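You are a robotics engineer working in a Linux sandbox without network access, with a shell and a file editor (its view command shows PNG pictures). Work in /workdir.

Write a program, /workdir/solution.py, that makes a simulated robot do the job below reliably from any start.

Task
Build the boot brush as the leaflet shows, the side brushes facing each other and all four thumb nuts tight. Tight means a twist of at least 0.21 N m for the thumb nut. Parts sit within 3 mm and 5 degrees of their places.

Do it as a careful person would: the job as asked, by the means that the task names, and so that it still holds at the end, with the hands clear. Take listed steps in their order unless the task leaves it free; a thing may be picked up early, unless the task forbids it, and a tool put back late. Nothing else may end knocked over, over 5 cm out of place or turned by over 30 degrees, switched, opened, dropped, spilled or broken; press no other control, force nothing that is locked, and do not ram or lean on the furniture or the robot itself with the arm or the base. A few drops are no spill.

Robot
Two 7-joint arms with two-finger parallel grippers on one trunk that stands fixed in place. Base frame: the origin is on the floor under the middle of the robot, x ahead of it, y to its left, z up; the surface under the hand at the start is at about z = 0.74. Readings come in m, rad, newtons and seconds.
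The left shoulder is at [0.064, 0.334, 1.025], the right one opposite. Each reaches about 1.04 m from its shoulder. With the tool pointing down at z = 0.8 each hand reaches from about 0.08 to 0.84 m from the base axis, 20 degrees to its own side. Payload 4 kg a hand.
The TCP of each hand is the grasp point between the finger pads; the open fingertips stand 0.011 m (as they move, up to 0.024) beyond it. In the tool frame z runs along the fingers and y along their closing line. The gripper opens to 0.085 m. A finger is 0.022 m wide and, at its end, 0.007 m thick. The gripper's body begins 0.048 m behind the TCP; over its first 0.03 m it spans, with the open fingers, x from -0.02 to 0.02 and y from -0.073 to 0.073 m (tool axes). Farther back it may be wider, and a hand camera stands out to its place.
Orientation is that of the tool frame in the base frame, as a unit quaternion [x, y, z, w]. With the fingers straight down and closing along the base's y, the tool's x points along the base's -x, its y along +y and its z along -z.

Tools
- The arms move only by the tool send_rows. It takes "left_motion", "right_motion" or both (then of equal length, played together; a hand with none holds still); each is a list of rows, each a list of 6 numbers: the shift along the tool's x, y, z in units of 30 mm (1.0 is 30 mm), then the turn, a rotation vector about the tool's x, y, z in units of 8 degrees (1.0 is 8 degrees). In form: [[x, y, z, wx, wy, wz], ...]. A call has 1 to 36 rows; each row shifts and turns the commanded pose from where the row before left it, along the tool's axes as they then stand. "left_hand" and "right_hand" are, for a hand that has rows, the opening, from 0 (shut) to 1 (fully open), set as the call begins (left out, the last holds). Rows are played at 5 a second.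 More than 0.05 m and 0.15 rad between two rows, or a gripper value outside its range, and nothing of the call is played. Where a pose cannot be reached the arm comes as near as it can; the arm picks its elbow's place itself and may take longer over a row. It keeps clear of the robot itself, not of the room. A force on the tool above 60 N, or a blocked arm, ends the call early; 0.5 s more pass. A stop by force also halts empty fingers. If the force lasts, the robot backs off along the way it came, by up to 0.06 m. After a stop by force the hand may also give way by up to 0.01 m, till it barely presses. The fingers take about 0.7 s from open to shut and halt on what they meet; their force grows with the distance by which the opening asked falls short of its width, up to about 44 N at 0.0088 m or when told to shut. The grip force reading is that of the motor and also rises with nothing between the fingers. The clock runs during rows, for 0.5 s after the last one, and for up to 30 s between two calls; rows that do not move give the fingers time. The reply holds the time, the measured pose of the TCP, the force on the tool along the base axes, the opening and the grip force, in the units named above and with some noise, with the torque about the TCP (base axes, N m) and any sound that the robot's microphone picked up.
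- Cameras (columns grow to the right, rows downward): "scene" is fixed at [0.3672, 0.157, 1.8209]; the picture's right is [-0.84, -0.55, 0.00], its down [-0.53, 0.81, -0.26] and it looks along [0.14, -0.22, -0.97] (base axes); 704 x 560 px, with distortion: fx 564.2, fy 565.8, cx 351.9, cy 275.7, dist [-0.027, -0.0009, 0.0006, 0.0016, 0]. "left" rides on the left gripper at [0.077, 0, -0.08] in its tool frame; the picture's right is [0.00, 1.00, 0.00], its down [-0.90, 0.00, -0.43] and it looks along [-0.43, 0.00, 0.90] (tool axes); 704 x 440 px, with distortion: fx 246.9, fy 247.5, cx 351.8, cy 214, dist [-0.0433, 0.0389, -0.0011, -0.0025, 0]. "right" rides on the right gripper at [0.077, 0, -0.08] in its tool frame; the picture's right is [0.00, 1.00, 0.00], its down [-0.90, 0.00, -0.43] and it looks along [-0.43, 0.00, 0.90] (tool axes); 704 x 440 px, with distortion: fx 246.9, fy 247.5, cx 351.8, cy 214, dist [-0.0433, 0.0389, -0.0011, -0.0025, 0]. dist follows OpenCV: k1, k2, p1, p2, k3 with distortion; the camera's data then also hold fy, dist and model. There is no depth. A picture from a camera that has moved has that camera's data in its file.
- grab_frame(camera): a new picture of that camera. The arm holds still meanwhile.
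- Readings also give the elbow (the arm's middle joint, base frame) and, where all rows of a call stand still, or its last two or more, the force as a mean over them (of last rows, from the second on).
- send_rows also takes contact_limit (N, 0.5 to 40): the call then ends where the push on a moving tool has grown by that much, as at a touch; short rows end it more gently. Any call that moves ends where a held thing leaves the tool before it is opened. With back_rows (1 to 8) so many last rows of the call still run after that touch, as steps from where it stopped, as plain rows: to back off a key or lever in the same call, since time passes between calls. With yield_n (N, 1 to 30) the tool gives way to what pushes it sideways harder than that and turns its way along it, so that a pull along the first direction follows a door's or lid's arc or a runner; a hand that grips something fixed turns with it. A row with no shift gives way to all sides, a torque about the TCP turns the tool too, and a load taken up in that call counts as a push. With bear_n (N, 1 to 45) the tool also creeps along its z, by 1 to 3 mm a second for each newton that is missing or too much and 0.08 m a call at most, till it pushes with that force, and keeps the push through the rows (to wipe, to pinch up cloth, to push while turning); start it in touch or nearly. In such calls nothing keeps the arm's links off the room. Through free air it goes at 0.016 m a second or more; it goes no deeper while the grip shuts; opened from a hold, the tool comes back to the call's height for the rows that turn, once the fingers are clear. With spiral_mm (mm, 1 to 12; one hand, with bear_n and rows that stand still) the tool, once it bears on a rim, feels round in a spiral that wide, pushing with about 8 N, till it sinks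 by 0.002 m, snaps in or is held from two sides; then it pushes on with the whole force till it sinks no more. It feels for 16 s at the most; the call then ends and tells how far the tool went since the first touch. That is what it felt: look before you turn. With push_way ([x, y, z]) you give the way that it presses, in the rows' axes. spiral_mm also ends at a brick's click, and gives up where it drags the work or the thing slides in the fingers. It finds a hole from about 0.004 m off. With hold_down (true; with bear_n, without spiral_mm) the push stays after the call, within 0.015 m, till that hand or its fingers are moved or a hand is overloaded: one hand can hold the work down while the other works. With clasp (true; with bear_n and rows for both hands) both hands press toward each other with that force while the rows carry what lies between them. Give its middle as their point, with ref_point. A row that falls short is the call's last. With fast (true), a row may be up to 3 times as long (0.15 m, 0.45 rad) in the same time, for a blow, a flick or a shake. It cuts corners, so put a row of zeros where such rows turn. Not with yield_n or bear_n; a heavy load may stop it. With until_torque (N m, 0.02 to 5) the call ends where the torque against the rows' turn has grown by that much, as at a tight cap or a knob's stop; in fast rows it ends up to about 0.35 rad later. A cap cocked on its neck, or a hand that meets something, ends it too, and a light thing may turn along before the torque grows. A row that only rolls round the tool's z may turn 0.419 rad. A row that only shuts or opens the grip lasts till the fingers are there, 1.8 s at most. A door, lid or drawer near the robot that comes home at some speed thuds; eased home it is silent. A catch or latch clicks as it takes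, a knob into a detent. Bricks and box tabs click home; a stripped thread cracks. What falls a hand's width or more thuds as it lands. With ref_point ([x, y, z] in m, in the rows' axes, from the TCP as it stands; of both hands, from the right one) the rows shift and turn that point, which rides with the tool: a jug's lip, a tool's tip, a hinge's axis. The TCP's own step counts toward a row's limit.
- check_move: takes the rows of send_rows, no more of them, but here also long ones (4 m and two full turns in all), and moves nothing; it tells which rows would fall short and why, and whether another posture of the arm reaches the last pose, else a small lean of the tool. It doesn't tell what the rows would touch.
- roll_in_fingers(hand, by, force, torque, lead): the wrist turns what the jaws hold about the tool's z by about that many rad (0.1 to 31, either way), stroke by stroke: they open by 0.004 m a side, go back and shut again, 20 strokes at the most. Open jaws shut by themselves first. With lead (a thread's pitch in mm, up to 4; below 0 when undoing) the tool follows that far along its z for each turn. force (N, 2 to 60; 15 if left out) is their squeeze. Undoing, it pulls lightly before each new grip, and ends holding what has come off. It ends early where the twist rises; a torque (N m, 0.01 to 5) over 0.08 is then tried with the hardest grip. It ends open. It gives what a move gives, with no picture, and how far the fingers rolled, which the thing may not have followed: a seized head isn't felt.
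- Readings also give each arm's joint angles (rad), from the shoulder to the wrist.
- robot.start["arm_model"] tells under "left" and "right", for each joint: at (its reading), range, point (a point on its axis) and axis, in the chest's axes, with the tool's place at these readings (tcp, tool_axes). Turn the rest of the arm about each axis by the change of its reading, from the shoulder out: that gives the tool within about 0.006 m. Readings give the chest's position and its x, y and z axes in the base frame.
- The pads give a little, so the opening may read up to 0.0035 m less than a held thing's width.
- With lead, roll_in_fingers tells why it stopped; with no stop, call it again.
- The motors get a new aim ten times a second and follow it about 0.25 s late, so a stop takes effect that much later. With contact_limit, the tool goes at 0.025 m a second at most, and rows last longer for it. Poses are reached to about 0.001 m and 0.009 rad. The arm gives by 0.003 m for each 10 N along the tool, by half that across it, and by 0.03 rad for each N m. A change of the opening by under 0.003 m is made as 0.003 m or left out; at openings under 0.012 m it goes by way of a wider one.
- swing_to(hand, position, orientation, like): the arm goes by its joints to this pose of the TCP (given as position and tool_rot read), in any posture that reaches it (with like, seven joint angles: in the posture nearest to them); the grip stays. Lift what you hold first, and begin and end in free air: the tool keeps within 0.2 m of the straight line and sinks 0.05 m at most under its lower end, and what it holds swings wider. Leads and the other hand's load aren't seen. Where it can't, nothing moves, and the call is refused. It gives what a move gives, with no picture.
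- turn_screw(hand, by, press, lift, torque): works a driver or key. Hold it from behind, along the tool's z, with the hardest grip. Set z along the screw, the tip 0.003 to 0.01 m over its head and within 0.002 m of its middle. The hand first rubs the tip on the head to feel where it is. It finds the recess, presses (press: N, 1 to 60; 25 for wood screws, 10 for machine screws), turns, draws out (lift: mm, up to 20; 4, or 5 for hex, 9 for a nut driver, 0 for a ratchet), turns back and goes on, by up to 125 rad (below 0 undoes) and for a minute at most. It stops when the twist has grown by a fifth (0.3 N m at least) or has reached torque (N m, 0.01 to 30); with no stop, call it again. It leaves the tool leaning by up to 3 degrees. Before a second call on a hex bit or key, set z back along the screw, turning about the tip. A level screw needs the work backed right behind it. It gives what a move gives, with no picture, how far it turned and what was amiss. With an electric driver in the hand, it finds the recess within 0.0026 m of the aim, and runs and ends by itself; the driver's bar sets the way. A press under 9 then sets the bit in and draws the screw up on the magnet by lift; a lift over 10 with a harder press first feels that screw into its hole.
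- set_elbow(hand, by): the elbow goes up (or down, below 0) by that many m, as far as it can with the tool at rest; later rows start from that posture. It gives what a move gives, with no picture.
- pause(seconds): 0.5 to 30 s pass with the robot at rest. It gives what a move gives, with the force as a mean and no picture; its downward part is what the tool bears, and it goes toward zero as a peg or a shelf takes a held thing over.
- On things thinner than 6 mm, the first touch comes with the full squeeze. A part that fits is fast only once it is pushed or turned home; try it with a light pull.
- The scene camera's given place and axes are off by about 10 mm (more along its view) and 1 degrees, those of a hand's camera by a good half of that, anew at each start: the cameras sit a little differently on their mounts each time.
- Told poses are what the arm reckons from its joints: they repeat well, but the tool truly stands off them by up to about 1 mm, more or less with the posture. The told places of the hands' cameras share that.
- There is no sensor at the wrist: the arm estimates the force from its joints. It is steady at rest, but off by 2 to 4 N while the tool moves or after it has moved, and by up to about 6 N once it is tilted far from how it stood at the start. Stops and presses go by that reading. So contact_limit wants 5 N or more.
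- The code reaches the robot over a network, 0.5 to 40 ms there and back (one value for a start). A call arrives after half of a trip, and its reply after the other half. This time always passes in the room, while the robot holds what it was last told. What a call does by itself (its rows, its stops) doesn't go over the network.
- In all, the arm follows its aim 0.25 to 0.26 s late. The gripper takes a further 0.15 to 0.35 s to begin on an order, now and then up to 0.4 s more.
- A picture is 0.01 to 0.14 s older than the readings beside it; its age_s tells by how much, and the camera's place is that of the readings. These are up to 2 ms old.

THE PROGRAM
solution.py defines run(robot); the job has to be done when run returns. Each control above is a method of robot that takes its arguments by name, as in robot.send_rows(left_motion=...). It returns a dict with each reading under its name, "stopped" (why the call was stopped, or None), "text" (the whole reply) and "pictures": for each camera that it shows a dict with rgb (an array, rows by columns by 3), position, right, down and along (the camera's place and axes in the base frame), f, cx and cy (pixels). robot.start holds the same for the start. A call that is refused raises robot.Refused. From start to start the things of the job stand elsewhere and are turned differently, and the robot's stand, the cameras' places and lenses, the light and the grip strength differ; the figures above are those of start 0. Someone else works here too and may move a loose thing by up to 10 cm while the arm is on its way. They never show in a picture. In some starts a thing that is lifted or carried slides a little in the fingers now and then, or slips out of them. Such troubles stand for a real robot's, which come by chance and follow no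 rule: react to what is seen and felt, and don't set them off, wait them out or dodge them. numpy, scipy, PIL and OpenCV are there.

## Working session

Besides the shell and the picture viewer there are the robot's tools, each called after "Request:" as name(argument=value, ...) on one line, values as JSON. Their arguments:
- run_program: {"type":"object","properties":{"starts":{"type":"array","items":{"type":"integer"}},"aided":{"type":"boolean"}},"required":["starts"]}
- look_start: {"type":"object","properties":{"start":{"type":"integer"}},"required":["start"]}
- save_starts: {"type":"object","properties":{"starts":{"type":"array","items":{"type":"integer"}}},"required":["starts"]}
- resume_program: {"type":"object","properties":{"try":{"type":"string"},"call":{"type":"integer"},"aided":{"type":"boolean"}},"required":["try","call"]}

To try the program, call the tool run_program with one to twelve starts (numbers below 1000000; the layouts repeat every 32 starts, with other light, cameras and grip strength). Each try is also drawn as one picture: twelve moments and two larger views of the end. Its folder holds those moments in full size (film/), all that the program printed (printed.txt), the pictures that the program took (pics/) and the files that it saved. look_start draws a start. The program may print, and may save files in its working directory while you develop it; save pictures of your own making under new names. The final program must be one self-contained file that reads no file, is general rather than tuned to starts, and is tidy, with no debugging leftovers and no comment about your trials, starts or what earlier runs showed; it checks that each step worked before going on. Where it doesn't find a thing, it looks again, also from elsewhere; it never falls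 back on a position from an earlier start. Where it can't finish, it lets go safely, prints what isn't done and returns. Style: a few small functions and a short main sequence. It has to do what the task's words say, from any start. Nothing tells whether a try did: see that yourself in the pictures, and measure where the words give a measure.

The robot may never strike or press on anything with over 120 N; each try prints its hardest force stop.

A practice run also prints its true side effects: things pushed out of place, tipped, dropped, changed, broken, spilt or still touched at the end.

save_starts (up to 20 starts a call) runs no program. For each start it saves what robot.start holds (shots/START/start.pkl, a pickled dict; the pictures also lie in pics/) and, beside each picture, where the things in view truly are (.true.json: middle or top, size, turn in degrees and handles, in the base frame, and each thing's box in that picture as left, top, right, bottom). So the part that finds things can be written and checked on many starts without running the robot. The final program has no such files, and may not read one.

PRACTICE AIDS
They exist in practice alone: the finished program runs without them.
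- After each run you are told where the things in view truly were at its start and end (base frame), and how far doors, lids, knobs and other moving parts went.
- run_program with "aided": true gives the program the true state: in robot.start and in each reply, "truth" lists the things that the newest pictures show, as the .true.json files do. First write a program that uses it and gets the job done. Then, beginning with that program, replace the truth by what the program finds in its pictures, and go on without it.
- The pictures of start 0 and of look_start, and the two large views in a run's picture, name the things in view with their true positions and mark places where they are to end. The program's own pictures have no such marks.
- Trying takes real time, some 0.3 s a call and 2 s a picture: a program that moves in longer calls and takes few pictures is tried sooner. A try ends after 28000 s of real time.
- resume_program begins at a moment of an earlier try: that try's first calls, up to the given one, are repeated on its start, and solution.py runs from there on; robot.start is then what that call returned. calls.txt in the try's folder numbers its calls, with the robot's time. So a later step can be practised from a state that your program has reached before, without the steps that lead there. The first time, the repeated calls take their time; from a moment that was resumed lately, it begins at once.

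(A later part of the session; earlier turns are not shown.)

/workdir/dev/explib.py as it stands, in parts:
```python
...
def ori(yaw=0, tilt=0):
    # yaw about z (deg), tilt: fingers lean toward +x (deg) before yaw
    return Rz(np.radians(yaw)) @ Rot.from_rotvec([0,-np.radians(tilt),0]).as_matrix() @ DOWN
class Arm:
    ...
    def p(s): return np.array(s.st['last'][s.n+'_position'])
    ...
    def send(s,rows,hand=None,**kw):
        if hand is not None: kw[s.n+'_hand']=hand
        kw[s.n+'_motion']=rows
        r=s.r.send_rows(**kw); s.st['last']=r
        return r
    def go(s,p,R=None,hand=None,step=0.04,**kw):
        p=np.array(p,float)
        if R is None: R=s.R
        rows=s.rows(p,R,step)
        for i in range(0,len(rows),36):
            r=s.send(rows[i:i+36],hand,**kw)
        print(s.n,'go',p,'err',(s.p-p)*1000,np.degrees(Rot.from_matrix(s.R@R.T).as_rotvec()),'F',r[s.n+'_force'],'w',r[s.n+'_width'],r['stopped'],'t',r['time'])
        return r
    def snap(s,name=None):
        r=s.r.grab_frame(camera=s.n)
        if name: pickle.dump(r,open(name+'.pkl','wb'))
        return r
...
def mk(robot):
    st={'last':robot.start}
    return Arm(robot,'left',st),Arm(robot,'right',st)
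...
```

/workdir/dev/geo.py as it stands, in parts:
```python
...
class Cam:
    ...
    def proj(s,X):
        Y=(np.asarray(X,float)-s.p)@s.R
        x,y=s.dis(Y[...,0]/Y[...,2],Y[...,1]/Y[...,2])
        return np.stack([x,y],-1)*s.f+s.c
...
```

View /workdir/pics/a.png

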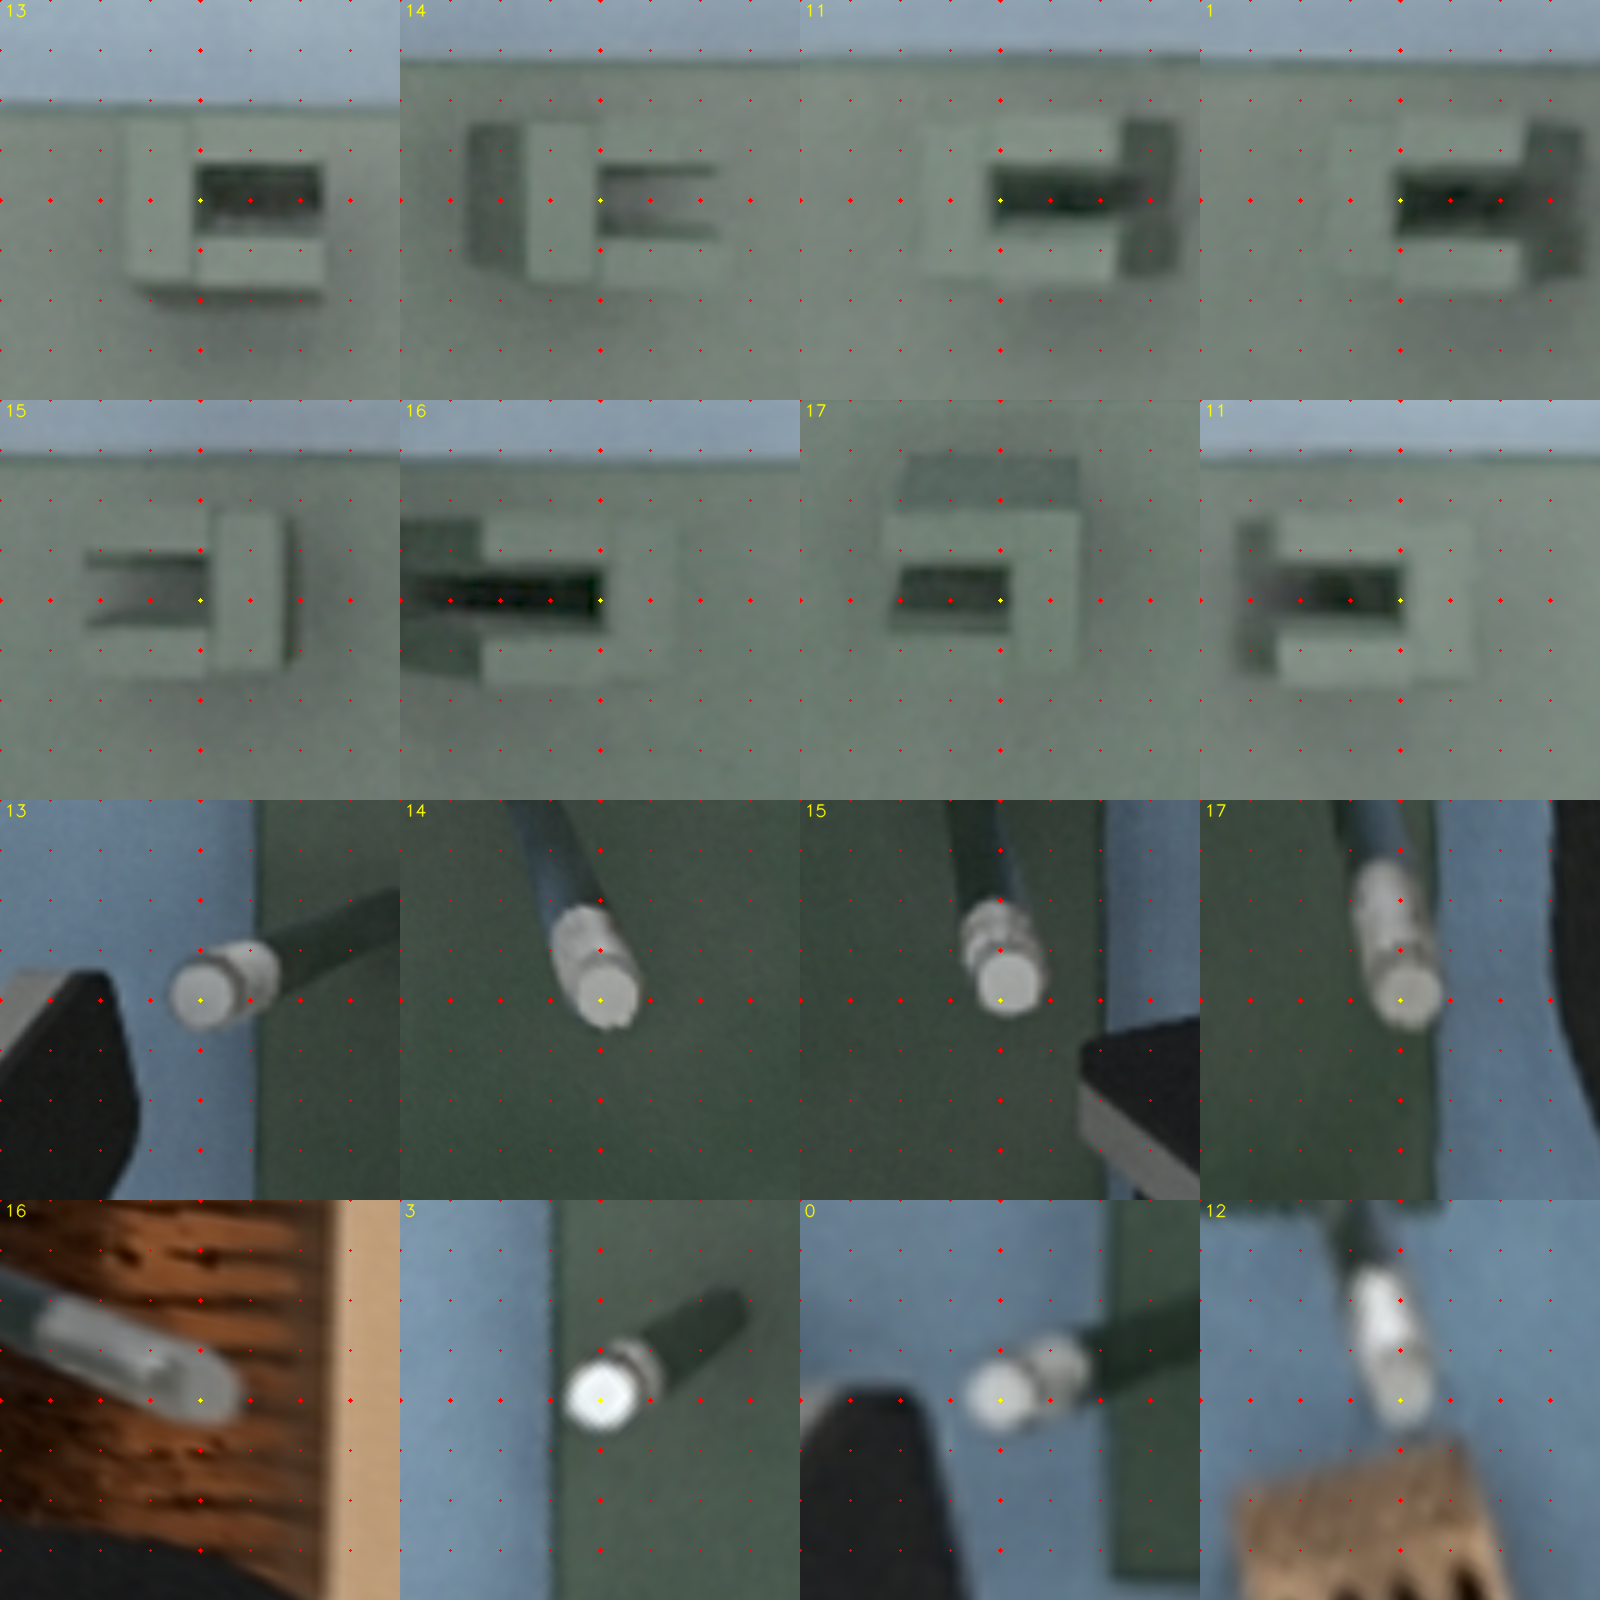

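```bash
cd /workdir; cat > dev/truth.py <<'EOF'
import json,pickle,numpy as np
def things(s):
    th={}
    for c in ['scene','left','right']:
        for t in json.load(open(f'/workdir/shots/{s}/pics/000_{c}.true.json'))['things']:
            th[(t['name'],tuple(t['centre']))]=t
    return [th[k] for k in sorted(th)]
def start(s): return pickle.load(open(f'/workdir/shots/{s}/start.pkl','rb'))
EOF
cat > dev/t4.py <<'EOF'
import sys; sys.path.insert(0,'dev')
from truth import *; from geo import *
d=start(0); m=d['arm_model']['left']; P=np.array(m['point']); print(np.linalg.norm(P[3]-P[1]),np.linalg.norm(P[5]-P[3]),np.linalg.norm(np.array(m['tcp'])-P[5]))
S={'L':np.array([0.06,0.33,1.025]),'R':np.array([0.06,-0.33,1.025])}
def dist(a,p,z): return np.linalg.norm(np.r_[p[:2],z+0.3095]-S[a])
for s in range(32):
    T=things(s); b=[t for t in T if t['name'].startswith('boot')][0]
    a=np.radians(b['yaw']+90); eu=np.array([np.cos(a),np.sin(a)]); ev=np.array([-eu[1],eu[0]]); c=np.array(b['centre'][:2])
    posts=[c+u*eu+v*ev for u in (-0.048,0.073) for v in (-.1,.1)]
    f=lambda ps,z:' '.join('%d/%d'%(100*dist('L',p,z),100*dist('R',p,z)) for p in ps)
    far=[(t['name'][:6],round(min(dist('L',t['centre'],t['centre'][2]+.015),dist('R',t['centre'],t['centre'][2]+.015)),2)) for t in T if t is not b and t['name']!='bar block']
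    # table's near edge
    cam=Cam(start(s)['pictures']['right']); xs=np.arange(0.2,0.7,0.005); y=cam.p[1]
    uv=cam.proj(np.c_[xs,xs*0+y,xs*0+.74]); ok=(uv[:,1]>0)&(uv[:,1]<439); px=cam.rgb[uv[ok,1].astype(int),uv[ok,0].astype(int)].astype(float)
    e=xs[ok][np.argmax(px[:,2]>1.3*px[:,0])]
    print(s,b['centre'][:2],b['yaw'],'edge %.2f'%e,'| posts',f(posts,0.865),'| bar',f([c-0.095*eu],0.83),'| sole',f([c+u*eu for u in(-.043,.081)],0.8),'| far',[x for x in far if x[1]>0.715])
EOF
python3 dev/t4.py
```

```text
0.4207853609620943 0.3144266687162525 0.30950016155084636
0 [0.501, -0.104] -89.0 edge 0.34 | posts 68/44 53/53 75/55 62/62 | bar 56/42 | sole 59/46 68/57 | far [('sole b', np.float64(0.72)), ('thumb ', np.float64(0.74))]
1 [0.579, 0.044] -170.0 edge 0.67 | posts 50/59 66/76 59/53 73/72 | bar 55/69 | sole 57/66 65/61 | far [('mud ba', np.float64(0.77)), ('post s', np.float64(0.76)), ('post s', np.float64(0.74)), ('post s', np.float64(0.72))]
2 [0.633, 0.089] 178.0 edge 0.30 | posts 53/68 71/83 58/60 75/76 | bar 60/78 | sole 61/74 66/66 | far []
3 [0.599, -0.05] -90.0 edge 0.55 | posts 70/54 58/63 79/65 68/73 | bar 59/53 | sole 63/57 73/68 | far [('mud ba', np.float64(0.77)), ('post s', np.float64(0.78)), ('thumb ', np.float64(0.72))]
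4 [0.552, -0.038] -174.0 edge 0.41 | posts 53/53 67/69 62/47 75/65 | bar 56/62 | sole 59/59 67/54 | far [('mud ba', np.float64(0.73)), ('post s', np.float64(0.78)), ('sole b', np.float64(0.77)), ('thumb ', np.float64(0.72)), ('thumb ', np.float64(0.73))]
5 [0.548, 0.033] -83.0 edge 0.36 | posts 62/54 49/64 70/65 59/73 | bar 51/54 | sole 54/57 64/68 | far [('thumb ', np.float64(0.75)), ('thumb ', np.float64(0.78))]
6 [0.581, -0.162] -106.0 edge 0.24 | posts 74/47 64/59 84/58 76/68 | bar 64/48 | sole 68/51 79/62 | far [('sole b', np.float64(0.79)), ('thumb ', np.float64(0.72))]
7 [0.551, -0.101] -91.0 edge 0.24 | posts 70/48 57/57 78/59 67/67 | bar 59/47 | sole 62/51 72/62 | far []
8 [0.676, 0.003] 96.0 edge 0.27 | posts 70/80 80/73 60/69 71/61 | bar 78/79 | sole 73/74 63/63 | far [('mud ba', np.float64(0.82)), ('thumb ', np.float64(0.89)), ('thumb ', np.float64(0.95))]
9 [0.598, 0.0] -90.0 edge 0.22 | posts 66/56 56/66 76/66 66/76 | bar 56/56 | sole 60/60 70/70 | far [('post s', np.float64(0.76)), ('post s', np.float64(0.78))]
10 [0.63, 0.089] -1.0 edge 0.36 | posts 74/77 57/61 70/84 52/69 | bar 67/66 | sole 64/68 59/76 | far [('sole b', np.float64(0.78))]
11 [0.598, 0.05] -90.0 edge 0.21 | posts 63/58 54/70 73/68 65/79 | bar 53/59 | sole 57/62 68/73 | far [('sole b', np.float64(0.76))]
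12 [0.53, 0.098] -90.0 edge 0.25 | posts 55/55 46/69 65/65 57/77 | bar 45/58 | sole 49/61 60/70 | far [('mud ba', np.float64(0.72)), ('post s', np.float64(0.74)), ('thumb ', np.float64(0.8))]
13 [0.638, 0.024] 103.0 edge 0.23 | posts 65/77 77/71 55/66 69/60 | bar 73/77 | sole 69/72 60/60 | far [('post s', np.float64(0.74)), ('thumb ', np.float64(0.76))]
14 [0.568, -0.052] -83.0 edge 0.65 | posts 69/52 55/60 77/63 64/70 | bar 58/50 | sole 61/54 70/66 | far [('thumb ', np.float64(0.75))]
15 [0.562, -0.099] -17.0 edge 0.42 | posts 78/62 61/47 74/69 56/56 | bar 71/50 | sole 68/53 63/61 | far []
16 [0.559, 0.021] 1.0 edge 0.43 | posts 71/68 55/52 65/74 48/59 | bar 65/57 | sole 61/59 55/66 | far [('post s', np.float64(0.73)), ('sole b', np.float64(0.75)), ('thumb ', np.float64(0.74)), ('thumb ', np.float64(0.79))]
17 [0.601, -0.005] 167.0 edge 0.35 | posts 54/61 73/75 59/53 77/68 | bar 62/70 | sole 62/66 67/58 | far [('mud ba', np.float64(0.73))]
18 [0.543, -0.068] -87.0 edge 0.56 | posts 68/49 54/57 76/60 64/67 | bar 57/47 | sole 60/51 69/62 | far []
19 [0.548, 0.1] -90.0 edge 0.54 | posts 56/56 48/70 66/66 59/78 | bar 46/59 | sole 50/62 61/71 | far [('thumb ', np.float64(0.75))]
20 [0.545, -0.014] -89.0 edge 0.37 | posts 64/51 52/61 72/61 62/71 | bar 53/51 | sole 56/54 66/65 | far [('sole b', np.float64(0.73))]
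21 [0.548, -0.05] -90.0 edge 0.36 | posts 66/49 54/60 75/60 64/69 | bar 55/49 | sole 59/53 68/63 | far [('side b', np.float64(0.75)), ('thumb ', np.float64(0.73))]
22 [0.509, -0.029] 3.0 edge 0.42 | posts 69/62 56/45 63/68 47/52 | bar 65/51 | sole 61/52 53/59 | far [('mud ba', np.float64(0.76)), ('thumb ', np.float64(0.72))]
23 [0.545, 0.055] -87.0 edge 0.28 | posts 60/54 49/66 69/65 59/75 | bar 49/55 | sole 52/59 63/69 | far [('sole b', np.float64(0.74))]
24 [0.711, -0.192] -90.0 edge 0.45 | posts 87/62 75/66 96/74 85/77 | bar 77/58 | sole 80/62 90/74 | far [('mud ba', np.float64(0.76)), ('side b', np.float64(0.75)), ('sole b', np.float64(0.73)), ('thumb ', np.float64(0.81))]
25 [0.548, 0.05] -90.0 edge 0.29 | posts 60/54 49/66 69/64 60/75 | bar 49/55 | sole 53/59 63/68 | far [('post s', np.float64(0.73)), ('sole b', np.float64(0.75)), ('thumb ', np.float64(0.75))]
26 [0.577, -0.032] -8.0 edge 0.38 | posts 75/67 58/51 71/73 53/59 | bar 68/55 | sole 65/57 60/65 | far [('post s', np.float64(0.73))]
27 [0.596, 0.049] -91.0 edge 0.21 | posts 63/58 54/70 73/68 65/78 | bar 53/59 | sole 57/62 68/72 | far [('mud ba', np.float64(0.74)), ('post s', np.float64(0.81)), ('sole b', np.float64(0.81))]
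28 [0.618, 0.061] -86.0 edge 0.40 | posts 65/61 55/71 74/71 66/81 | bar 55/61 | sole 58/65 69/75 | far [('sole b', np.float64(0.73)), ('thumb ', np.float64(0.83))]
29 [0.532, -0.112] -101.0 edge 0.42 | posts 68/45 57/57 77/55 68/65 | bar 57/46 | sole 61/49 72/59 | far [('post s', np.float64(0.74)), ('side b', np.float64(0.73))]
30 [0.598, 0.049] -7.0 edge 0.46 | posts 73/72 55/57 69/79 51/66 | bar 65/60 | sole 62/63 58/71 | far [('thumb ', np.float64(0.78))]
31 [0.511, 0.033] 90.0 edge 0.35 | posts 55/69 65/58 45/61 56/48 | bar 63/66 | sole 58/61 48/52 | far [('post s', np.float64(0.74)), ('thumb ', np.float64(0.73))]
```

```bash
cd /workdir; cat dev/explib.py > solution.py; cat >> solution.py <<'EOF'
def run(robot):
    L,R=mk(robot)
    L.go([0.40,0.45,1.05],ori(90))
    R.go([0.55,-0.55,0.85],ori(-90))
    # small steps
    for d in ([0,0,0],[.5,0,0],[.5,0,0],[.5,0,0],[-.5,0,0],[-.5,0,0],[-.5,0,0],[0,.3,0],[0,.3,0],[0,-.3,0],[0,-.3,0],[0,0,-1],[0,0,1]):
        p0=R.p; r=R.send([[float(v) for v in np.r_[R.R.T@np.array(d)/30,0,0,0]]]); print(d,(R.p-p0)*1000,r['right_tool_rot'],r['right_force'],r['right_torque'],r['time'])
    for w in (1,0.7,0.45,0.25,0):
        R.go([0.55,-0.55,0.772],ori(-90),hand=w)
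        R.send([[0]*6]*3)
        r=R.send([[0,0,0.05,0,0,0]]*20,contact_limit=6)
        print(w,r['right_width'],R.p,r['right_force'],r['stopped'],r['time'])
        r=R.send([[0]*6]*3); print('    ',R.p,r['right_force'])
        R.go([0.55,-0.55,0.78],ori(-90))
    print(r['text'])
    R.go([0.55,-0.55,0.95],ori(-90),hand=1)
    r=robot.check_move(right_motion=[[0,0,0,0,0,0],[0,15,0,0,0,0]]); print({k:v for k,v in r.items()})
    # drag base by a pin column
    R.go([0.4896,-0.141,0.9],ori(-89.3))
    R.go([0.4896,-0.141,0.782],ori(-89.3))
    R.snap('beforegrip')
    r=R.send([[0]*6]*6,hand=0); print(r['right_width'],r['right_force'],r['right_grasp_force'])
    for k in range(4):
        R.go(R.p+[0.02,0,0],step=0.004)
    R.send([[0]*6]*4,hand=1)
    R.go(R.p+[0,0,0.15])
EOF
```

```text
(no output)
```

Request:
run_program(starts=[0], aided=true)

```text
start 0: the program ran to its end; ended at 69 s after 52 calls; force stops 0; side effects: none; picture: runs/006_start0/film.png
truly, at the start (base frame, m): boot brush base middle [0.501, -0.104, 0.79], turned -89.0 degrees; sole brush middle [0.426, 0.264, 0.759], turned -88.0 degrees; sole brush middle [0.708, 0.025, 0.759], turned -165.0 degrees; sole brush middle [0.64, 0.133, 0.759], turned -108.0 degrees; mud bar middle [0.741, 0.193, 0.771], turned -111.0 degrees; side brush middle [0.496, 0.093, 0.76], turned -90.0 degrees; side brush middle [0.662, -0.306, 0.76], turned -89.0 degrees; post spacer middle [0.544, -0.424, 0.757], turned 162.0 degrees; post spacer middle [0.435, -0.346, 0.757], turned -158.0 degrees; post spacer middle [0.489, -0.369, 0.757], turned 11.0 degrees; post spacer middle [0.618, -0.495, 0.757], turned 11.0 degrees; thumb nut middle [0.646, -0.438, 0.748], turned 176.0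 degrees; thumb nut middle [0.787, -0.433, 0.748], turned -120.0 degrees; thumb nut middle [0.701, -0.514, 0.748], turned -31.0 degrees; thumb nut middle [0.419, -0.438, 0.748], turned 122.0 degrees
truly, at the end (base frame, m): boot brush base middle [0.54, -0.103, 0.79], turned -85.0 degrees; sole brush middle [0.426, 0.264, 0.759], turned -88.0 degrees; sole brush middle [0.708, 0.025, 0.759], turned -165.0 degrees; sole brush middle [0.64, 0.133, 0.759], turned -108.0 degrees; mud bar middle [0.741, 0.193, 0.771], turned -111.0 degrees; side brush middle [0.496, 0.093, 0.76], turned -90.0 degrees; side brush middle [0.662, -0.306, 0.76], turned -89.0 degrees; post spacer middle [0.544, -0.424, 0.757], turned 162.0 degrees; post spacer middle [0.435, -0.346, 0.757], turned -158.0 degrees; post spacer middle [0.489, -0.369, 0.757], turned 11.0 degrees; post spacer middle [0.618, -0.495, 0.757], turned 11.0 degrees; thumb nut middle [0.646, -0.438, 0.748], turned 176.0 degrees; thumb nut middle [0.787, -0.433, 0.748], turned -120.0 degrees; thumb nut middle [0.701, -0.514, 0.748], turned -31.0 degrees; thumb nut middle [0.419, -0.438, 0.748], turned 122.0 degrees; boot brush leaflet middle [0.935, -0.023, 0.873], turned -94.0 degrees
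 'yaw': -108.0, 'tilt': 0, 'foot_top_z': [0.74, 0.779]}, {'name': 'mud bar', 'centre': [0.741, 0.193, 0.771], 'size': [0.14, 0.004, 0.046], 'yaw': -111.0, 'tilt': 0, 'foot_top_z': [0.748, 0.794]}, {'name': 'side brush', 'centre': [0.496, 0.093, 0.76], 'size': [0.055, 0.17, 0.04], 'yaw': -90.0, 'tilt': 0, 'foot_top_z': [0.74, 0.78]}, {'name': 'side brush', 'centre': [0.662, -0.306, 0.76], 'size': [0.055, 0.17, 0.04], 'yaw': -89.0, 'tilt': 0, 'foot_top_z': [0.74, 0.78]}, {'name': 'post spacer', 'centre': [0.544, -0.424, 0.757], 'size': [0.022, 0.022, 0.035], 'yaw': 162.0, 'tilt': 0, 'foot_top_z': [0.74, 0.775]}, {'name': 'post spacer', 'centre': [0.435, -0.346, 0.757], 'size': [0.022, 0.022, 0.035], 'yaw': -158.0, 'tilt': 0, 'foot_top_z': [0.74, 0.775]}, {'name': 'post spacer', 'centre': [0.489, -0.369, 0.757], 'size': [0.022, 0.022, 0.035], 'yaw': 11.0, 'tilt': 0, 'foot_top_z': [0.74, 0.775]}, {'name': 'post spacer', 'centre': [0.618, -0.495, 0.757], 'size': [0.022, 0.022, 0.035], 'yaw': 11.0, 'tilt': 0, 'foot_top_z': [0.74, 0.775]}, {'name': 'thumb nut', 'centre': [0.646, -0.438, 0.748], 'size': [0.03, 0.03, 0.017], 'yaw': 176.0, 'tilt': 0, 'foot_top_z': [0.74, 0.757]}, {'name': 'thumb nut', 'centre': [0.787, -0.433, 0.748], 'size': [0.03, 0.03, 0.017], 'yaw': -120.0, 'tilt': 0, 'foot_top_z': [0.74, 0.757]}, {'name': 'thumb nut', 'centre': [0.701, -0.514, 0.748], 'size': [0.03, 0.03, 0.017], 'yaw': -31.0, 'tilt': 0, 'foot_top_z': [0.74, 0.757]}, {'name': 'thumb nut', 'centre': [0.419, -0.438, 0.748], 'size': [0.03, 0.03, 0.017], 'yaw': 122.0, 'tilt': 0, 'foot_top_z': [0.74, 0.757]}], 'pictures': {}}
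right go [ 0.4896 -0.141   0.9   ] err [-0.7  0.  -1.2] [-0.3261  0.3222 -0.0517] F [-1.9, -0.2, -0.4] w 0.0851 None t 54.4
right go [ 0.4896 -0.141   0.782 ] err [0.5 0.1 0.1] [ 0.1631 -0.1611  0.1104] F [-0.6, 0.7, 0.7] w 0.0851 None t 55.5
0.0 [-3.2, -0.8, 0.6] 35.3
right go [ 0.51   -0.141   0.7825] err [-2.8 -0.1  0.5] [-0.0037  0.3237  0.0815] F [-6.9, -0.7, 2.0] w 0.0 None t 60.0
right go [ 0.5272 -0.1411  0.783 ] err [-9.2  1.1  0.8] [-0.3342  0.9694 -0.0756] F [-21.1, 1.2, 7.6] w 0.0 None t 61.7
right go [ 0.538  -0.14    0.7838] err [-5.6  1.6  0.2] [-0.0048  0.8097  0.3252] F [-29.4, 0.7, 6.1] w 0.0 None t 63.4
right go [ 0.5524 -0.1384  0.784 ] err [-0.1  0.7 -0.1] [ 0.08    0.082  -0.0013] F [-28.5, 0.9, 8.1] w 0.0 None t 65.1
right go [ 0.5528 -0.1378  0.9335] err [10.3 -4.6  1.3] [ 0.1836 -2.4284 -0.3305] F [-0.5, -0.7, 1.3] w 0.0851 None t 69.4
```

```bash
cd /workdir; cut -c1-420 runs/006_start0/printed.txt | head -80 | grep -v "^right go"; python3 -c "
from PIL import Image
import glob
W=Image.new('RGB',(1408,560))
W.paste(Image.open(sorted(glob.glob('runs/006_start0/pics/*right.png'))[-1]),(0,0))
W.paste(Image.open(sorted(glob.glob('runs/006_start0/film/*'))[-3]),(704,0))
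W.save('pics/a.png')"
```

```text
left go [0.4  0.45 1.05] err [ 0.2  0.1 -0.4] [-0.081  -0.081   0.1621] F [-1.7, -0.2, -0.5] w 0.0851 None t 3.2
[0, 0, 0] [-0.6  0.2  0. ] [0.707, 0.708, -0.001, -0.001] [-1.1, 0.4, -1.5] [-0.15, -0.14, -0.04] 6.8
[0.5, 0, 0] [0.9 0.6 0.4] [0.707, 0.708, -0.001, -0.001] [-1.5, 0.5, -1.3] [-0.23, -0.32, -0.02] 7.5
[0.5, 0, 0] [-0.1  0.  -0.2] [0.707, 0.708, -0.001, -0.001] [-1.5, 0.5, -1.1] [-0.24, -0.31, -0.01] 8.2
[0.5, 0, 0] [0.  0.  0.1] [0.707, 0.708, -0.001, -0.001] [-1.5, 0.6, -1.2] [-0.24, -0.3, -0.02] 8.9
[-0.5, 0, 0] [0. 0. 0.] [0.707, 0.708, -0.001, -0.001] [-1.6, 0.5, -1.2] [-0.24, -0.32, -0.02] 9.6
[-0.5, 0, 0] [ 0.  -0.1 -0.1] [0.707, 0.708, -0.001, -0.001] [-1.5, 0.5, -1.0] [-0.23, -0.31, -0.02] 10.3
[-0.5, 0, 0] [-1.1 -0.4 -0.2] [0.707, 0.708, -0.001, -0.001] [-1.4, 0.3, -0.6] [-0.17, -0.27, -0.01] 11.0
[0, 0.3, 0] [-0.4  0.9  0.3] [0.707, 0.708, -0.001, -0.001] [-1.3, -0.3, -0.8] [0.06, -0.21, -0.04] 11.7
[0, 0.3, 0] [ 0.1 -0.1  0.1] [0.707, 0.708, -0.001, -0.001] [-1.2, -0.3, -0.8] [0.07, -0.22, -0.04] 12.4
[0, -0.3, 0] [ 0.   0.  -0.1] [0.707, 0.708, -0.001, -0.001] [-1.2, -0.3, -0.8] [0.05, -0.2, -0.04] 13.2
[0, -0.3, 0] [0. 0. 0.] [0.707, 0.708, -0.001, -0.001] [-1.2, -0.4, -0.8] [0.07, -0.2, -0.04] 13.9
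[0, 0, -1] [ 0.2 -0.3 -1.4] [0.707, 0.708, -0.001, -0.001] [-1.3, 0.4, -0.4] [-0.12, -0.25, 0.01] 14.6
[0, 0, 1] [-0.2  0.2  1.2] [0.707, 0.708, -0.001, -0.001] [-1.7, 0.5, -0.3] [-0.13, -0.29, -0.01] 15.3
1 0.0851 [ 0.5507 -0.5499  0.7514] [-1.4, 0.1, -0.4] stopped in row 18 (right hand): the force on the tool changed by as much as was asked; the commanded pose now lies on the row's line, as far along as the tool got 21.4
     [ 0.5508 -0.55    0.7514] [-1.3, 0.3, -0.8]
0.7 0.06 [ 0.5503 -0.5497  0.7594] [-2.4, -0.3, 1.6] stopped in row 13 (right hand): the force on the tool changed by as much as was asked; the commanded pose now lies on the row's line, as far along as the tool got 28.6
     [ 0.5505 -0.5499  0.7593] [-2.0, -0.5, 1.2]
0.45 0.0384 [ 0.5499 -0.5491  0.7634] [-2.0, 1.1, 1.5] stopped in row 10 (right hand): the force on the tool changed by as much as was asked; the commanded pose now lies on the row's line, as far along as the tool got 35.3
     [ 0.5499 -0.5493  0.7634] [-2.0, 1.0, 1.2]
0.25 0.0213 [ 0.5501 -0.5492  0.7647] [-1.9, -1.0, 0.0] stopped in row 9 (right hand): the force on the tool changed by as much as was asked; the commanded pose now lies on the row's line, as far along as the tool got 41.8
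     [ 0.5504 -0.5492  0.7647] [-1.5, -0.9, -0.7]
0 0.0 [ 0.5499 -0.5499  0.7647] [-3.0, 0.1, 0.5] stopped in row 9 (right hand): the force on the tool changed by as much as was asked; the commanded pose now lies on the row's line, as far along as the tool got 48.2
     [ 0.5501 -0.5499  0.7647] [-2.5, 0.1, -0.3]
time: 49.3
left_position: [0.4001, 0.4498, 1.0497]
left_tool_rot: [0.707, -0.707, 0.001, 0.0]
left_force: [0.8, 0.7, -1.7]
left_mean force: [0.81, 0.79, -1.71]
left_torque: [-0.09, 0.04, -0.09]
left_width: 0.0851
left_grasp_force: 0.0
left_joint angles: [0.079, 0.136, 0.49, 1.714, -0.068, 1.307, 1.997]
left_elbow: [0.1201, 0.3311, 1.4412]
right_position: [0.5501, -0.5499, 0.7647]
right_tool_rot: [0.707, 0.707, -0.001, 0.001]
right_force: [-2.5, 0.1, -0.3]
right_mean force: [-2.73, 0.17, -0.13]
right_torque: [-0.06, -0.34, 0.07]
right_width: 0.0
right_grasp_force: 33.1
right_joint angles: [-0.843, 1.028, -0.792, 1.496, 0.833, 0.977, 1.382]
right_elbow: [0.2922, -0.602, 1.246]
right joints allow a turn about the tool's z of: [5.76, -1.92]
chest position: [0.0001, -0.0001, 1.0248]
chest axes: [[1.0, 0.0, 0.0], [0.0, 1.0, 0.0], [0.0, 0.0, 1.0]]
{'stopped': None, 'text': 'right hand would fall short: row 2 (row 2: joint 4 at its end (1 is at the shoulder); short by 0.28 m and 0.0 rad; no clear posture reaches the last pose from here)', 'right hand would fall short': 'row 2 (row 2: joint 4 at its end (1 is at the shoulder); short by 0.28 m and 0.0 rad; no clear posture reaches the last pose from here)', 'truth': [{'name': 'boot brush base', 'centre': [0.501, 
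0.0 [-3.2, -0.8, 0.6] 35.3
```

View /workdir/pics/a.png

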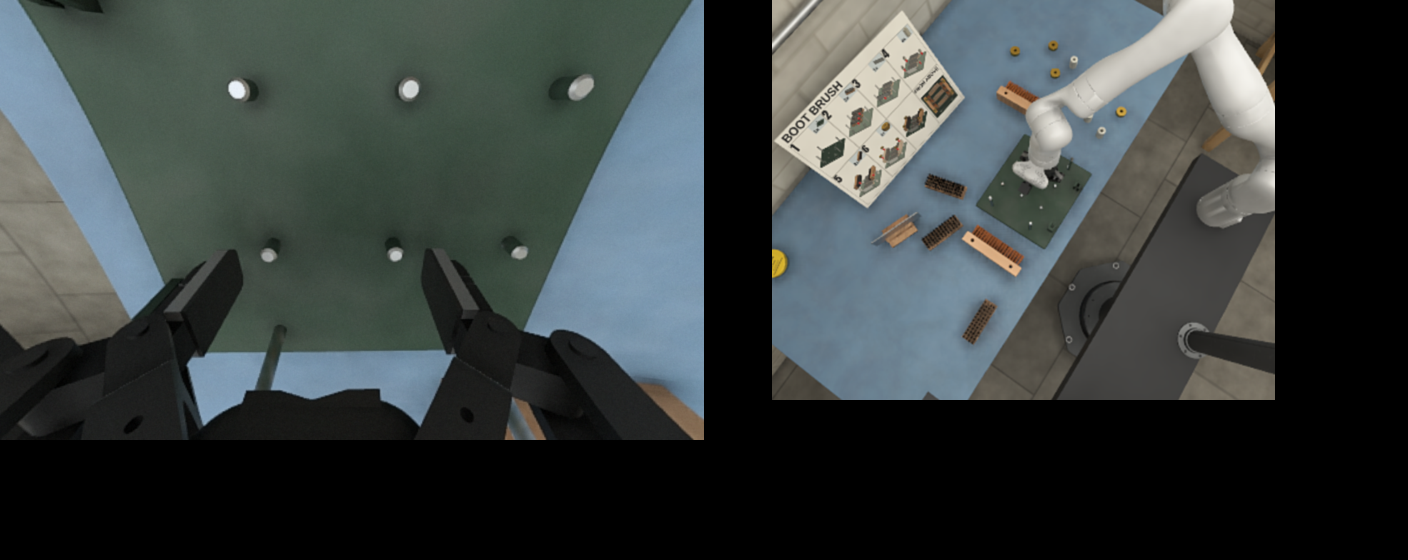

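```bash
cd /workdir; cat dev/explib.py > solution.py; cat >> solution.py <<'EOF'
def run(robot):
    L,R=mk(robot)
    L.go([0.40,0.45,1.05],ori(90))
    R.go([0.55,-0.55,0.85],ori(-90))
    def step(ds,**kw):
        r=R.send([[float(v) for v in np.r_[ori(-90).T@np.array(d)/30,0,0,0]] for d in ds],**kw); return r
    p0=R.p; c=np.zeros(3)
    for d in [[.3,0,0]]*8+[[-.3,0,0]]*12+[[0,.3,0]]*6+[[0,-.3,0]]*8:
        r=step([d]); c+=d; print('a',c,(R.p-p0)*1000-c,r['right_force'])
    r=step([[0,0,0]]*10); print('wait',(R.p-p0)*1000-c)
    rng=np.random.default_rng(0)
    for k in range(10):
        d=np.r_[rng.normal(size=2)*.7,0]; c+=d
        r=step([[0,0,4]]+[d]+[[0,0,-2]]*2); print('b',c,(R.p-p0)*1000-c,r['right_tool_rot'])
    for k in range(4):
        d=np.r_[rng.normal(size=2)*10,0]
        r=step([d,[0,0,0],-d]); print('c',d,(R.p-p0)*1000-c,r['right_tool_rot'])
    for k in range(10):
        r=step([[0,0,-1.5]]*3); c[2]-=4.5; print('d',c,(R.p-p0)*1000-c,r['right_tool_rot'])
    R.go([0.55,-0.55,0.95],ori(-90),hand=1)
    R.go([0.4896,-0.141,0.9],ori(-89.3))
    R.go([0.4896,-0.141,0.772],ori(-89.3))
    r=R.send([[0]*6]*6,hand=0); print(r['right_width'],r['right_force'],r['right_grasp_force'])
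    for k in range(4):
        r=step([[4,0,0]]*5); print(R.p,r['right_force'],r['right_torque'],r['right_width'],r['right_tool_rot'])
    R.send([[0]*6]*4,hand=1)
    R.go(R.p+[0,0,0.15])
EOF
```

```text
(no output)
```

Request:
run_program(starts=[18], aided=true)

```text
start 18: the program ran to its end; ended at 83 s after 71 calls; force stops 0; side effects: none; picture: runs/007_start18/film.png
truly, at the start (base frame, m): boot brush base middle [0.543, -0.068, 0.79], turned -87.0 degrees; sole brush middle [0.431, 0.244, 0.759], turned -3.0 degrees; sole brush middle [0.525, 0.278, 0.759], turned -90.0 degrees; sole brush middle [0.606, 0.314, 0.759], turned -62.0 degrees; mud bar middle [0.752, 0.222, 0.771], turned -118.0 degrees; side brush middle [0.595, 0.119, 0.76], turned -99.0 degrees; side brush middle [0.547, -0.453, 0.76], turned 108.0 degrees; post spacer middle [0.582, -0.267, 0.757], turned 40.0 degrees; post spacer middle [0.64, -0.274, 0.757], turned -48.0 degrees; post spacer middle [0.716, -0.055, 0.757], turned 88.0 degrees; post spacer middle [0.359, -0.246, 0.757], turned 179.0 degrees; thumb nut middle [0.481, -0.274, 0.748], turned -77.0 degrees; thumb nut middle [0.41, -0.284, 0.748], turned 101.0 degrees; thumb nut middle [0.391, -0.187, 0.748], turned -97.0 degrees; thumb nut middle [0.643, -0.329, 0.748], turned -163.0 degrees
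truly, at the end (base frame, m): boot brush base middle [0.543, -0.068, 0.79], turned -87.0 degrees; sole brush middle [0.431, 0.244, 0.759], turned -3.0 degrees; sole brush middle [0.525, 0.278, 0.759], turned -90.0 degrees; sole brush middle [0.606, 0.314, 0.759], turned -62.0 degrees; mud bar middle [0.752, 0.222, 0.771], turned -118.0 degrees; side brush middle [0.595, 0.119, 0.76], turned -99.0 degrees; side brush middle [0.547, -0.453, 0.76], turned 108.0 degrees; post spacer middle [0.582, -0.267, 0.757], turned 40.0 degrees; post spacer middle [0.64, -0.274, 0.757], turned -48.0 degrees; post spacer middle [0.716, -0.055, 0.757], turned 88.0 degrees; post spacer middle [0.359, -0.246, 0.757], turned 179.0 degrees; thumb nut middle [0.481, -0.274, 0.748], turned -77.0 degrees; thumb nut middle [0.41, -0.284, 0.748], turned 101.0 degrees; thumb nut middle [0.391, -0.187, 0.748], turned -97.0 degrees; thumb nut middle [0.643, -0.329, 0.748], turned -163.0 degrees; boot brush leaflet middle [0.896, -0.1, 0.873], turned -83.0 degrees
07, 0.708, -0.002, 0.001]
b [-1.0548 -0.5598  0.    ] [0.0548 0.5598 0.3   ] [0.707, 0.708, -0.002, 0.001]
b [-2.6823 -0.713   0.    ] [-0.1177  0.513   0.6   ] [0.707, 0.708, -0.002, 0.001]
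b [-3.5544 -1.2256  0.    ] [-0.0456  0.3256 -0.1   ] [0.707, 0.708, -0.002, 0.001]
b [-3.9354 -1.447   0.    ] [-0.6646  0.147  -0.4   ] [0.707, 0.708, -0.002, 0.001]
b [-3.6473 -0.7172  0.    ] [-0.2527  0.0172  0.    ] [0.707, 0.708, -0.002, 0.001]
c [-1.2853 13.6646  0.    ] [-0.4527  0.4172  0.5   ] [0.706, 0.708, 0.002, 0.0]
c [-6.6519  3.5151  0.    ] [-0.6527  0.0172  0.1   ] [0.706, 0.708, 0.001, 0.0]
c [9.0347 0.9401 0.    ] [-0.3527  0.3172  0.5   ] [0.706, 0.708, 0.002, 0.001]
c [-7.435  -9.2173  0.    ] [-0.7527 -0.0828  0.4   ] [0.707, 0.707, 0.001, 0.0]
d [-3.6473 -0.7172 -4.5   ] [-0.3527  0.2172  0.1   ] [0.706, 0.708, 0.001, 0.0]
d [-3.6473 -0.7172 -9.    ] [-0.5527  0.3172 -0.2   ] [0.706, 0.708, 0.001, 0.0]
d [ -3.6473  -0.7172 -13.5   ] [-0.4527  0.5172 -0.1   ] [0.706, 0.708, 0.001, 0.0]
d [ -3.6473  -0.7172 -18.    ] [-0.3527  0.4172 -0.    ] [0.706, 0.708, 0.001, 0.0]
d [ -3.6473  -0.7172 -22.5   ] [-0.5527  0.5172  0.1   ] [0.706, 0.708, 0.001, 0.0]
d [ -3.6473  -0.7172 -27.    ] [-0.3527  0.3172  0.2   ] [0.706, 0.708, 0.001, 0.0]
d [ -3.6473  -0.7172 -31.5   ] [-0.2527  0.1172  0.1   ] [0.706, 0.708, 0.001, 0.0]
d [ -3.6473  -0.7172 -36.    ] [-0.5527  0.1172 -0.    ] [0.706, 0.708, 0.001, 0.0]
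d [ -3.6473  -0.7172 -40.5   ] [-0.4527  0.0172  0.3   ] [0.706, 0.708, 0.001, 0.0]
d [ -3.6473  -0.7172 -45.    ] [-0.4527  0.3172 -0.    ] [0.706, 0.708, 0.001, 0.0]
right go [ 0.55 -0.55  0.95] err [ 0.2  0.4 -0.7] [ 0.081  -0.081   0.1621] F [2.0, -2.8, -0.4] w 0.0852 None t 64.2
right go [ 0.4896 -0.141   0.9   ] err [ 2.4 -0.7  0.7] [-0.2424 -0.0825 -0.2951] F [1.0, 0.0, 1.0] w 0.0852 None t 67.7
right go [ 0.4896 -0.141   0.772 ] err [-1.9  1.6 17.5] [0.1482 2.2697 0.2724] F [-5.4, -4.3, 37.1] w 0.0868 None t 69.0
0.0 [8.1, 0.0, 11.7] 27.3
[ 0.5049 -0.1386  0.7782] [-8.1, -1.3, 18.8] [-0.06, 0.6, -0.03] 0.0 [0.701, 0.713, -0.004, -0.004]
[ 0.5253 -0.138   0.7783] [-8.8, 0.7, 15.4] [-0.01, 0.42, 0.1] 0.0 [0.701, 0.713, -0.004, -0.004]
[ 0.5457 -0.1377  0.7783] [-8.8, -0.9, 17.3] [0.14, 0.32, -0.01] 0.0 [0.701, 0.713, -0.004, -0.004]
[ 0.5659 -0.1377  0.7783] [-8.1, -0.1, 15.3] [0.11, 0.41, 0.09] 0.0 [0.7, 0.714, -0.004, -0.004]
right go [ 0.5653 -0.1369  0.9287] err [ 4.1 -2.  -7.2] [0.0806 0.0815 0.0001] F [1.1, -1.3, -2.3] w 0.0852 None t 83.2
```

```bash
cd /workdir; grep -E "^(a|b|wait)" runs/007_start18/printed.txt | cut -c1-90; cat dev/explib.py > solution.py; cat >> solution.py <<'EOF'
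def run(robot):
    L,R=mk(robot)
    L.go([0.40,0.45,1.05],ori(90))
    def step(ds,**kw):
        r=R.send([[float(v) for v in np.r_[ori(-90).T@np.array(d)/30,0,0,0]] for d in ds],**kw); return r
    R.go([0.4896,-0.141,0.9],ori(-89.3))
    R.go([0.4896,-0.141,0.772],ori(-89.3))
    r=R.send([[0]*6]*6,hand=0); print(r['right_width'],r['right_force'],r['right_grasp_force'])
    for k in range(5):
        r=step([[-4,0,0]]*5 if k==0 else [[4,0,0]]*7); print(R.p,r['right_force'],r['right_torque'],r['right_width'],r['right_tool_rot'])
    r=step([[-3,0,0]]*2); print(R.p,r['right_force'],r['right_torque'],r['right_width'],r['right_tool_rot'])
    R.send([[0]*6]*4,hand=1)
    R.go(R.p+[0,0,0.15])
EOF
```

```text
a [0.3 0.  0. ] [-0.5  0.2  0.5] [1.5, -0.8, -0.4]
a [0.6 0.  0. ] [-0.2 -0.2  0.3] [1.8, -1.0, -0.5]
a [0.9 0.  0. ] [0.2 0.6 0.2] [1.4, 0.4, 0.1]
a [1.2 0.  0. ] [-0.1  0.6  0.2] [1.4, 0.4, -0.1]
a [1.5 0.  0. ] [-0.4  0.6  0.2] [1.3, 0.5, 0.1]
a [1.8 0.  0. ] [0.2 0.1 0.2] [0.9, -1.2, -1.2]
a [2.1 0.  0. ] [-0.2  0.2  0.1] [1.1, -1.2, -1.3]
a [2.4 0.  0. ] [-0.5  0.2  0.2] [0.9, -1.1, -1.2]
a [2.1 0.  0. ] [-0.2  0.2  0.2] [0.9, -1.2, -1.2]
a [1.8 0.  0. ] [0.1 0.2 0.2] [1.0, -1.1, -1.2]
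a [1.5 0.  0. ] [0.4 0.2 0.2] [1.1, -1.0, -1.1]
a [1.2 0.  0. ] [-0.2  0.6  0.4] [1.1, -1.2, -1.5]
a [0.9 0.  0. ] [0.1 0.6 0.4] [1.0, -1.3, -1.6]
a [0.6 0.  0. ] [0.4 0.6 0.3] [1.1, -1.2, -1.5]
a [0.3 0.  0. ] [-0.7  0.2  0.4] [0.5, -0.9, -1.6]
a [-0.  0.  0.] [-0.4  0.3  0.4] [0.6, -0.8, -1.7]
a [-0.3  0.   0. ] [-0.1  0.3  0.3] [0.6, -0.9, -1.7]
a [-0.6  0.   0. ] [0.2 0.3 0.3] [0.7, -0.7, -1.7]
a [-0.9  0.   0. ] [0.5 0.3 0.3] [0.7, -0.7, -1.7]
a [-1.2  0.   0. ] [0.1 0.7 0.5] [0.8, -1.5, -0.6]
a [-1.2  0.3  0. ] [0.1 0.4 0.4] [0.7, -1.6, -0.6]
a [-1.2  0.6  0. ] [0.1 0.1 0.3] [0.8, -1.5, -0.6]
a [-1.2  0.9  0. ] [ 0.1 -0.2  0.4] [0.7, -1.5, -0.6]
a [-1.2  1.2  0. ] [ 0.1 -0.5  0.3] [0.8, -1.5, -0.6]
a [-1.2  1.5  0. ] [-0.3  0.7  0.3] [0.7, -0.7, -0.2]
a [-1.2  1.8  0. ] [-0.4  0.4  0.3] [0.9, -0.6, -0.3]
a [-1.2  1.5  0. ] [-0.4  0.7  0.2] [0.9, -0.6, -0.3]
a [-1.2  1.2  0. ] [-0.4  1.   0.3] [0.9, -0.6, -0.3]
a [-1.2  0.9  0. ] [-0.2 -0.4  0. ] [0.5, -2.3, 0.4]
a [-1.2  0.6  0. ] [-0.1  0.   0. ] [0.6, -2.3, 0.4]
a [-1.2  0.3  0. ] [-0.1  0.3  0.1] [0.6, -2.3, 0.5]
a [-1.2 -0.   0. ] [-0.1  0.6  0.1] [0.7, -2.2, 0.4]
a [-1.2 -0.3  0. ] [-0.7  0.3  0.1] [1.3, -1.6, 1.1]
a [-1.2 -0.6  0. ] [-0.6  0.6  0.2] [1.3, -1.5, 1.1]
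wait [-0.6  0.6  0.2]
b [-1.112  -0.6925  0.    ] [-0.288   0.4925  0.    ] [0.707, 0.708, -0.002, 0.001]
b [-0.6637 -0.619   0.    ] [-0.1363  0.119   0.2   ] [0.707, 0.708, -0.003, 0.0]
b [-1.0387 -0.3659  0.    ] [-0.2613  0.1659  0.    ] [0.707, 0.708, -0.002, 0.001]
b [-0.1259  0.297   0.    ] [-0.2741  0.303   0.2   ] [0.707, 0.708, -0.002, 0.001]
b [-0.6185 -0.5888  0.    ] [-0.3815  0.3888  0.2   ] [0.707, 0.708, -0.002, 0.001]
b [-1.0548 -0.5598  0.    ] [0.0548 0.5598 0.3   ] [0.707, 0.708, -0.002, 0.001]
b [-2.6823 -0.713   0.    ] [-0.1177  0.513   0.6   ] [0.707, 0.708, -0.002, 0.001]
b [-3.5544 -1.2256  0.    ] [-0.0456  0.3256 -0.1   ] [0.707, 0.708, -0.002, 0.001]
b [-3.9354 -1.447   0.    ] [-0.6646  0.147  -0.4   ] [0.707, 0.708, -0.002, 0.001]
b [-3.6473 -0.7172  0.    ] [-0.2527  0.0172  0.    ] [0.707, 0.708, -0.002, 0.001]
```

Request:
run_program(starts=[0], aided=true)

```text
start 0: the program ran to its end; ended at 25 s after 12 calls; force stops 0; side effects: none; picture: runs/008_start0/film.png
truly, at the start (base frame, m): boot brush base middle [0.501, -0.104, 0.79], turned -89.0 degrees; sole brush middle [0.426, 0.264, 0.759], turned -88.0 degrees; sole brush middle [0.708, 0.025, 0.759], turned -165.0 degrees; sole brush middle [0.64, 0.133, 0.759], turned -108.0 degrees; mud bar middle [0.741, 0.193, 0.771], turned -111.0 degrees; side brush middle [0.496, 0.093, 0.76], turned -90.0 degrees; side brush middle [0.662, -0.306, 0.76], turned -89.0 degrees; post spacer middle [0.544, -0.424, 0.757], turned 162.0 degrees; post spacer middle [0.435, -0.346, 0.757], turned -158.0 degrees; post spacer middle [0.489, -0.369, 0.757], turned 11.0 degrees; post spacer middle [0.618, -0.495, 0.757], turned 11.0 degrees; thumb nut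 middle [0.646, -0.438, 0.748], turned 176.0 degrees; thumb nut middle [0.787, -0.433, 0.748], turned -120.0 degrees; thumb nut middle [0.701, -0.514, 0.748], turned -31.0 degrees; thumb nut middle [0.419, -0.438, 0.748], turned 122.0 degrees
truly, at the end (base frame, m): boot brush base middle [0.575, -0.097, 0.79], turned -86.0 degrees; sole brush middle [0.426, 0.264, 0.759], turned -88.0 degrees; sole brush middle [0.735, 0.025, 0.759], turned -170.0 degrees; sole brush middle [0.64, 0.133, 0.759], turned -108.0 degrees; mud bar middle [0.741, 0.193, 0.771], turned -111.0 degrees; side brush middle [0.496, 0.093, 0.76], turned -90.0 degrees; side brush middle [0.662, -0.306, 0.76], turned -89.0 degrees; post spacer middle [0.544, -0.424, 0.757], turned 162.0 degrees; post spacer middle [0.435, -0.346, 0.757], turned -158.0 degrees; post spacer middle [0.489, -0.369, 0.757], turned 11.0 degrees; post spacer middle [0.618, -0.495, 0.757], turned 11.0 degrees; thumb nut middle [0.646, -0.438, 0.748], turned 176.0 degrees; thumb nut middle [0.787, -0.433, 0.748], turned -120.0 degrees; thumb nut middle [0.701, -0.514, 0.748], turned -31.0 degrees; thumb nut middle [0.419, -0.438, 0.748], turned 122.0 degrees; boot brush leaflet middle [0.935, -0.023, 0.873], turned -94.0 degrees
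left go [0.4  0.45 1.05] err [ 0.2  0.1 -0.4] [-0.081  -0.081   0.1621] F [-1.7, -0.2, -0.5] w 0.0851 None t 3.2
right go [ 0.4896 -0.141   0.9   ] err [-0.2  0.  -0.6] [-0.1621 -0.001  -0.0517] F [-0.9, 0.0, -0.8] w 0.0851 None t 6.2
right go [ 0.4896 -0.141   0.772 ] err [0.7 0.7 0.4] [0.4047 0.0835 0.1104] F [-1.5, 0.5, -0.3] w 0.0851 None t 7.7
0.0699 [-1.5, 0.3, 1.2] 44.1
[ 0.4814 -0.1417  0.7718] [17.0, 1.2, -1.4] [0.26, -0.1, -0.3] 0.0699 [0.708, 0.707, 0.008, 0.001]
[ 0.4833 -0.1413  0.7713] [-25.6, -2.4, 4.4] [0.06, -0.15, 0.0] 0.0699 [0.699, 0.715, -0.006, -0.005]
[ 0.5082 -0.1393  0.7717] [-30.3, -1.9, 9.3] [-0.23, -0.45, 0.29] 0.0699 [0.696, 0.718, -0.008, -0.007]
[ 0.5355 -0.1381  0.7718] [-33.3, -1.6, 6.6] [-0.27, -0.58, -0.09] 0.0699 [0.696, 0.718, -0.008, -0.008]
[ 0.5638 -0.1372  0.7721] [-33.5, -2.3, 10.7] [-0.09, -0.38, -0.04] 0.0699 [0.696, 0.717, -0.009, -0.009]
[ 0.5665 -0.1374  0.772 ] [-17.9, 0.6, 0.3] [-0.16, -0.83, -0.16] 0.0699 [0.698, 0.716, -0.006, -0.009]
right go [ 0.5664 -0.1374  0.9218] err [ 7.5 -1.9  0.2] [-0.1552 -0.9728 -0.4876] F [-1.0, -0.5, 0.8] w 0.0851 None t 24.6
```

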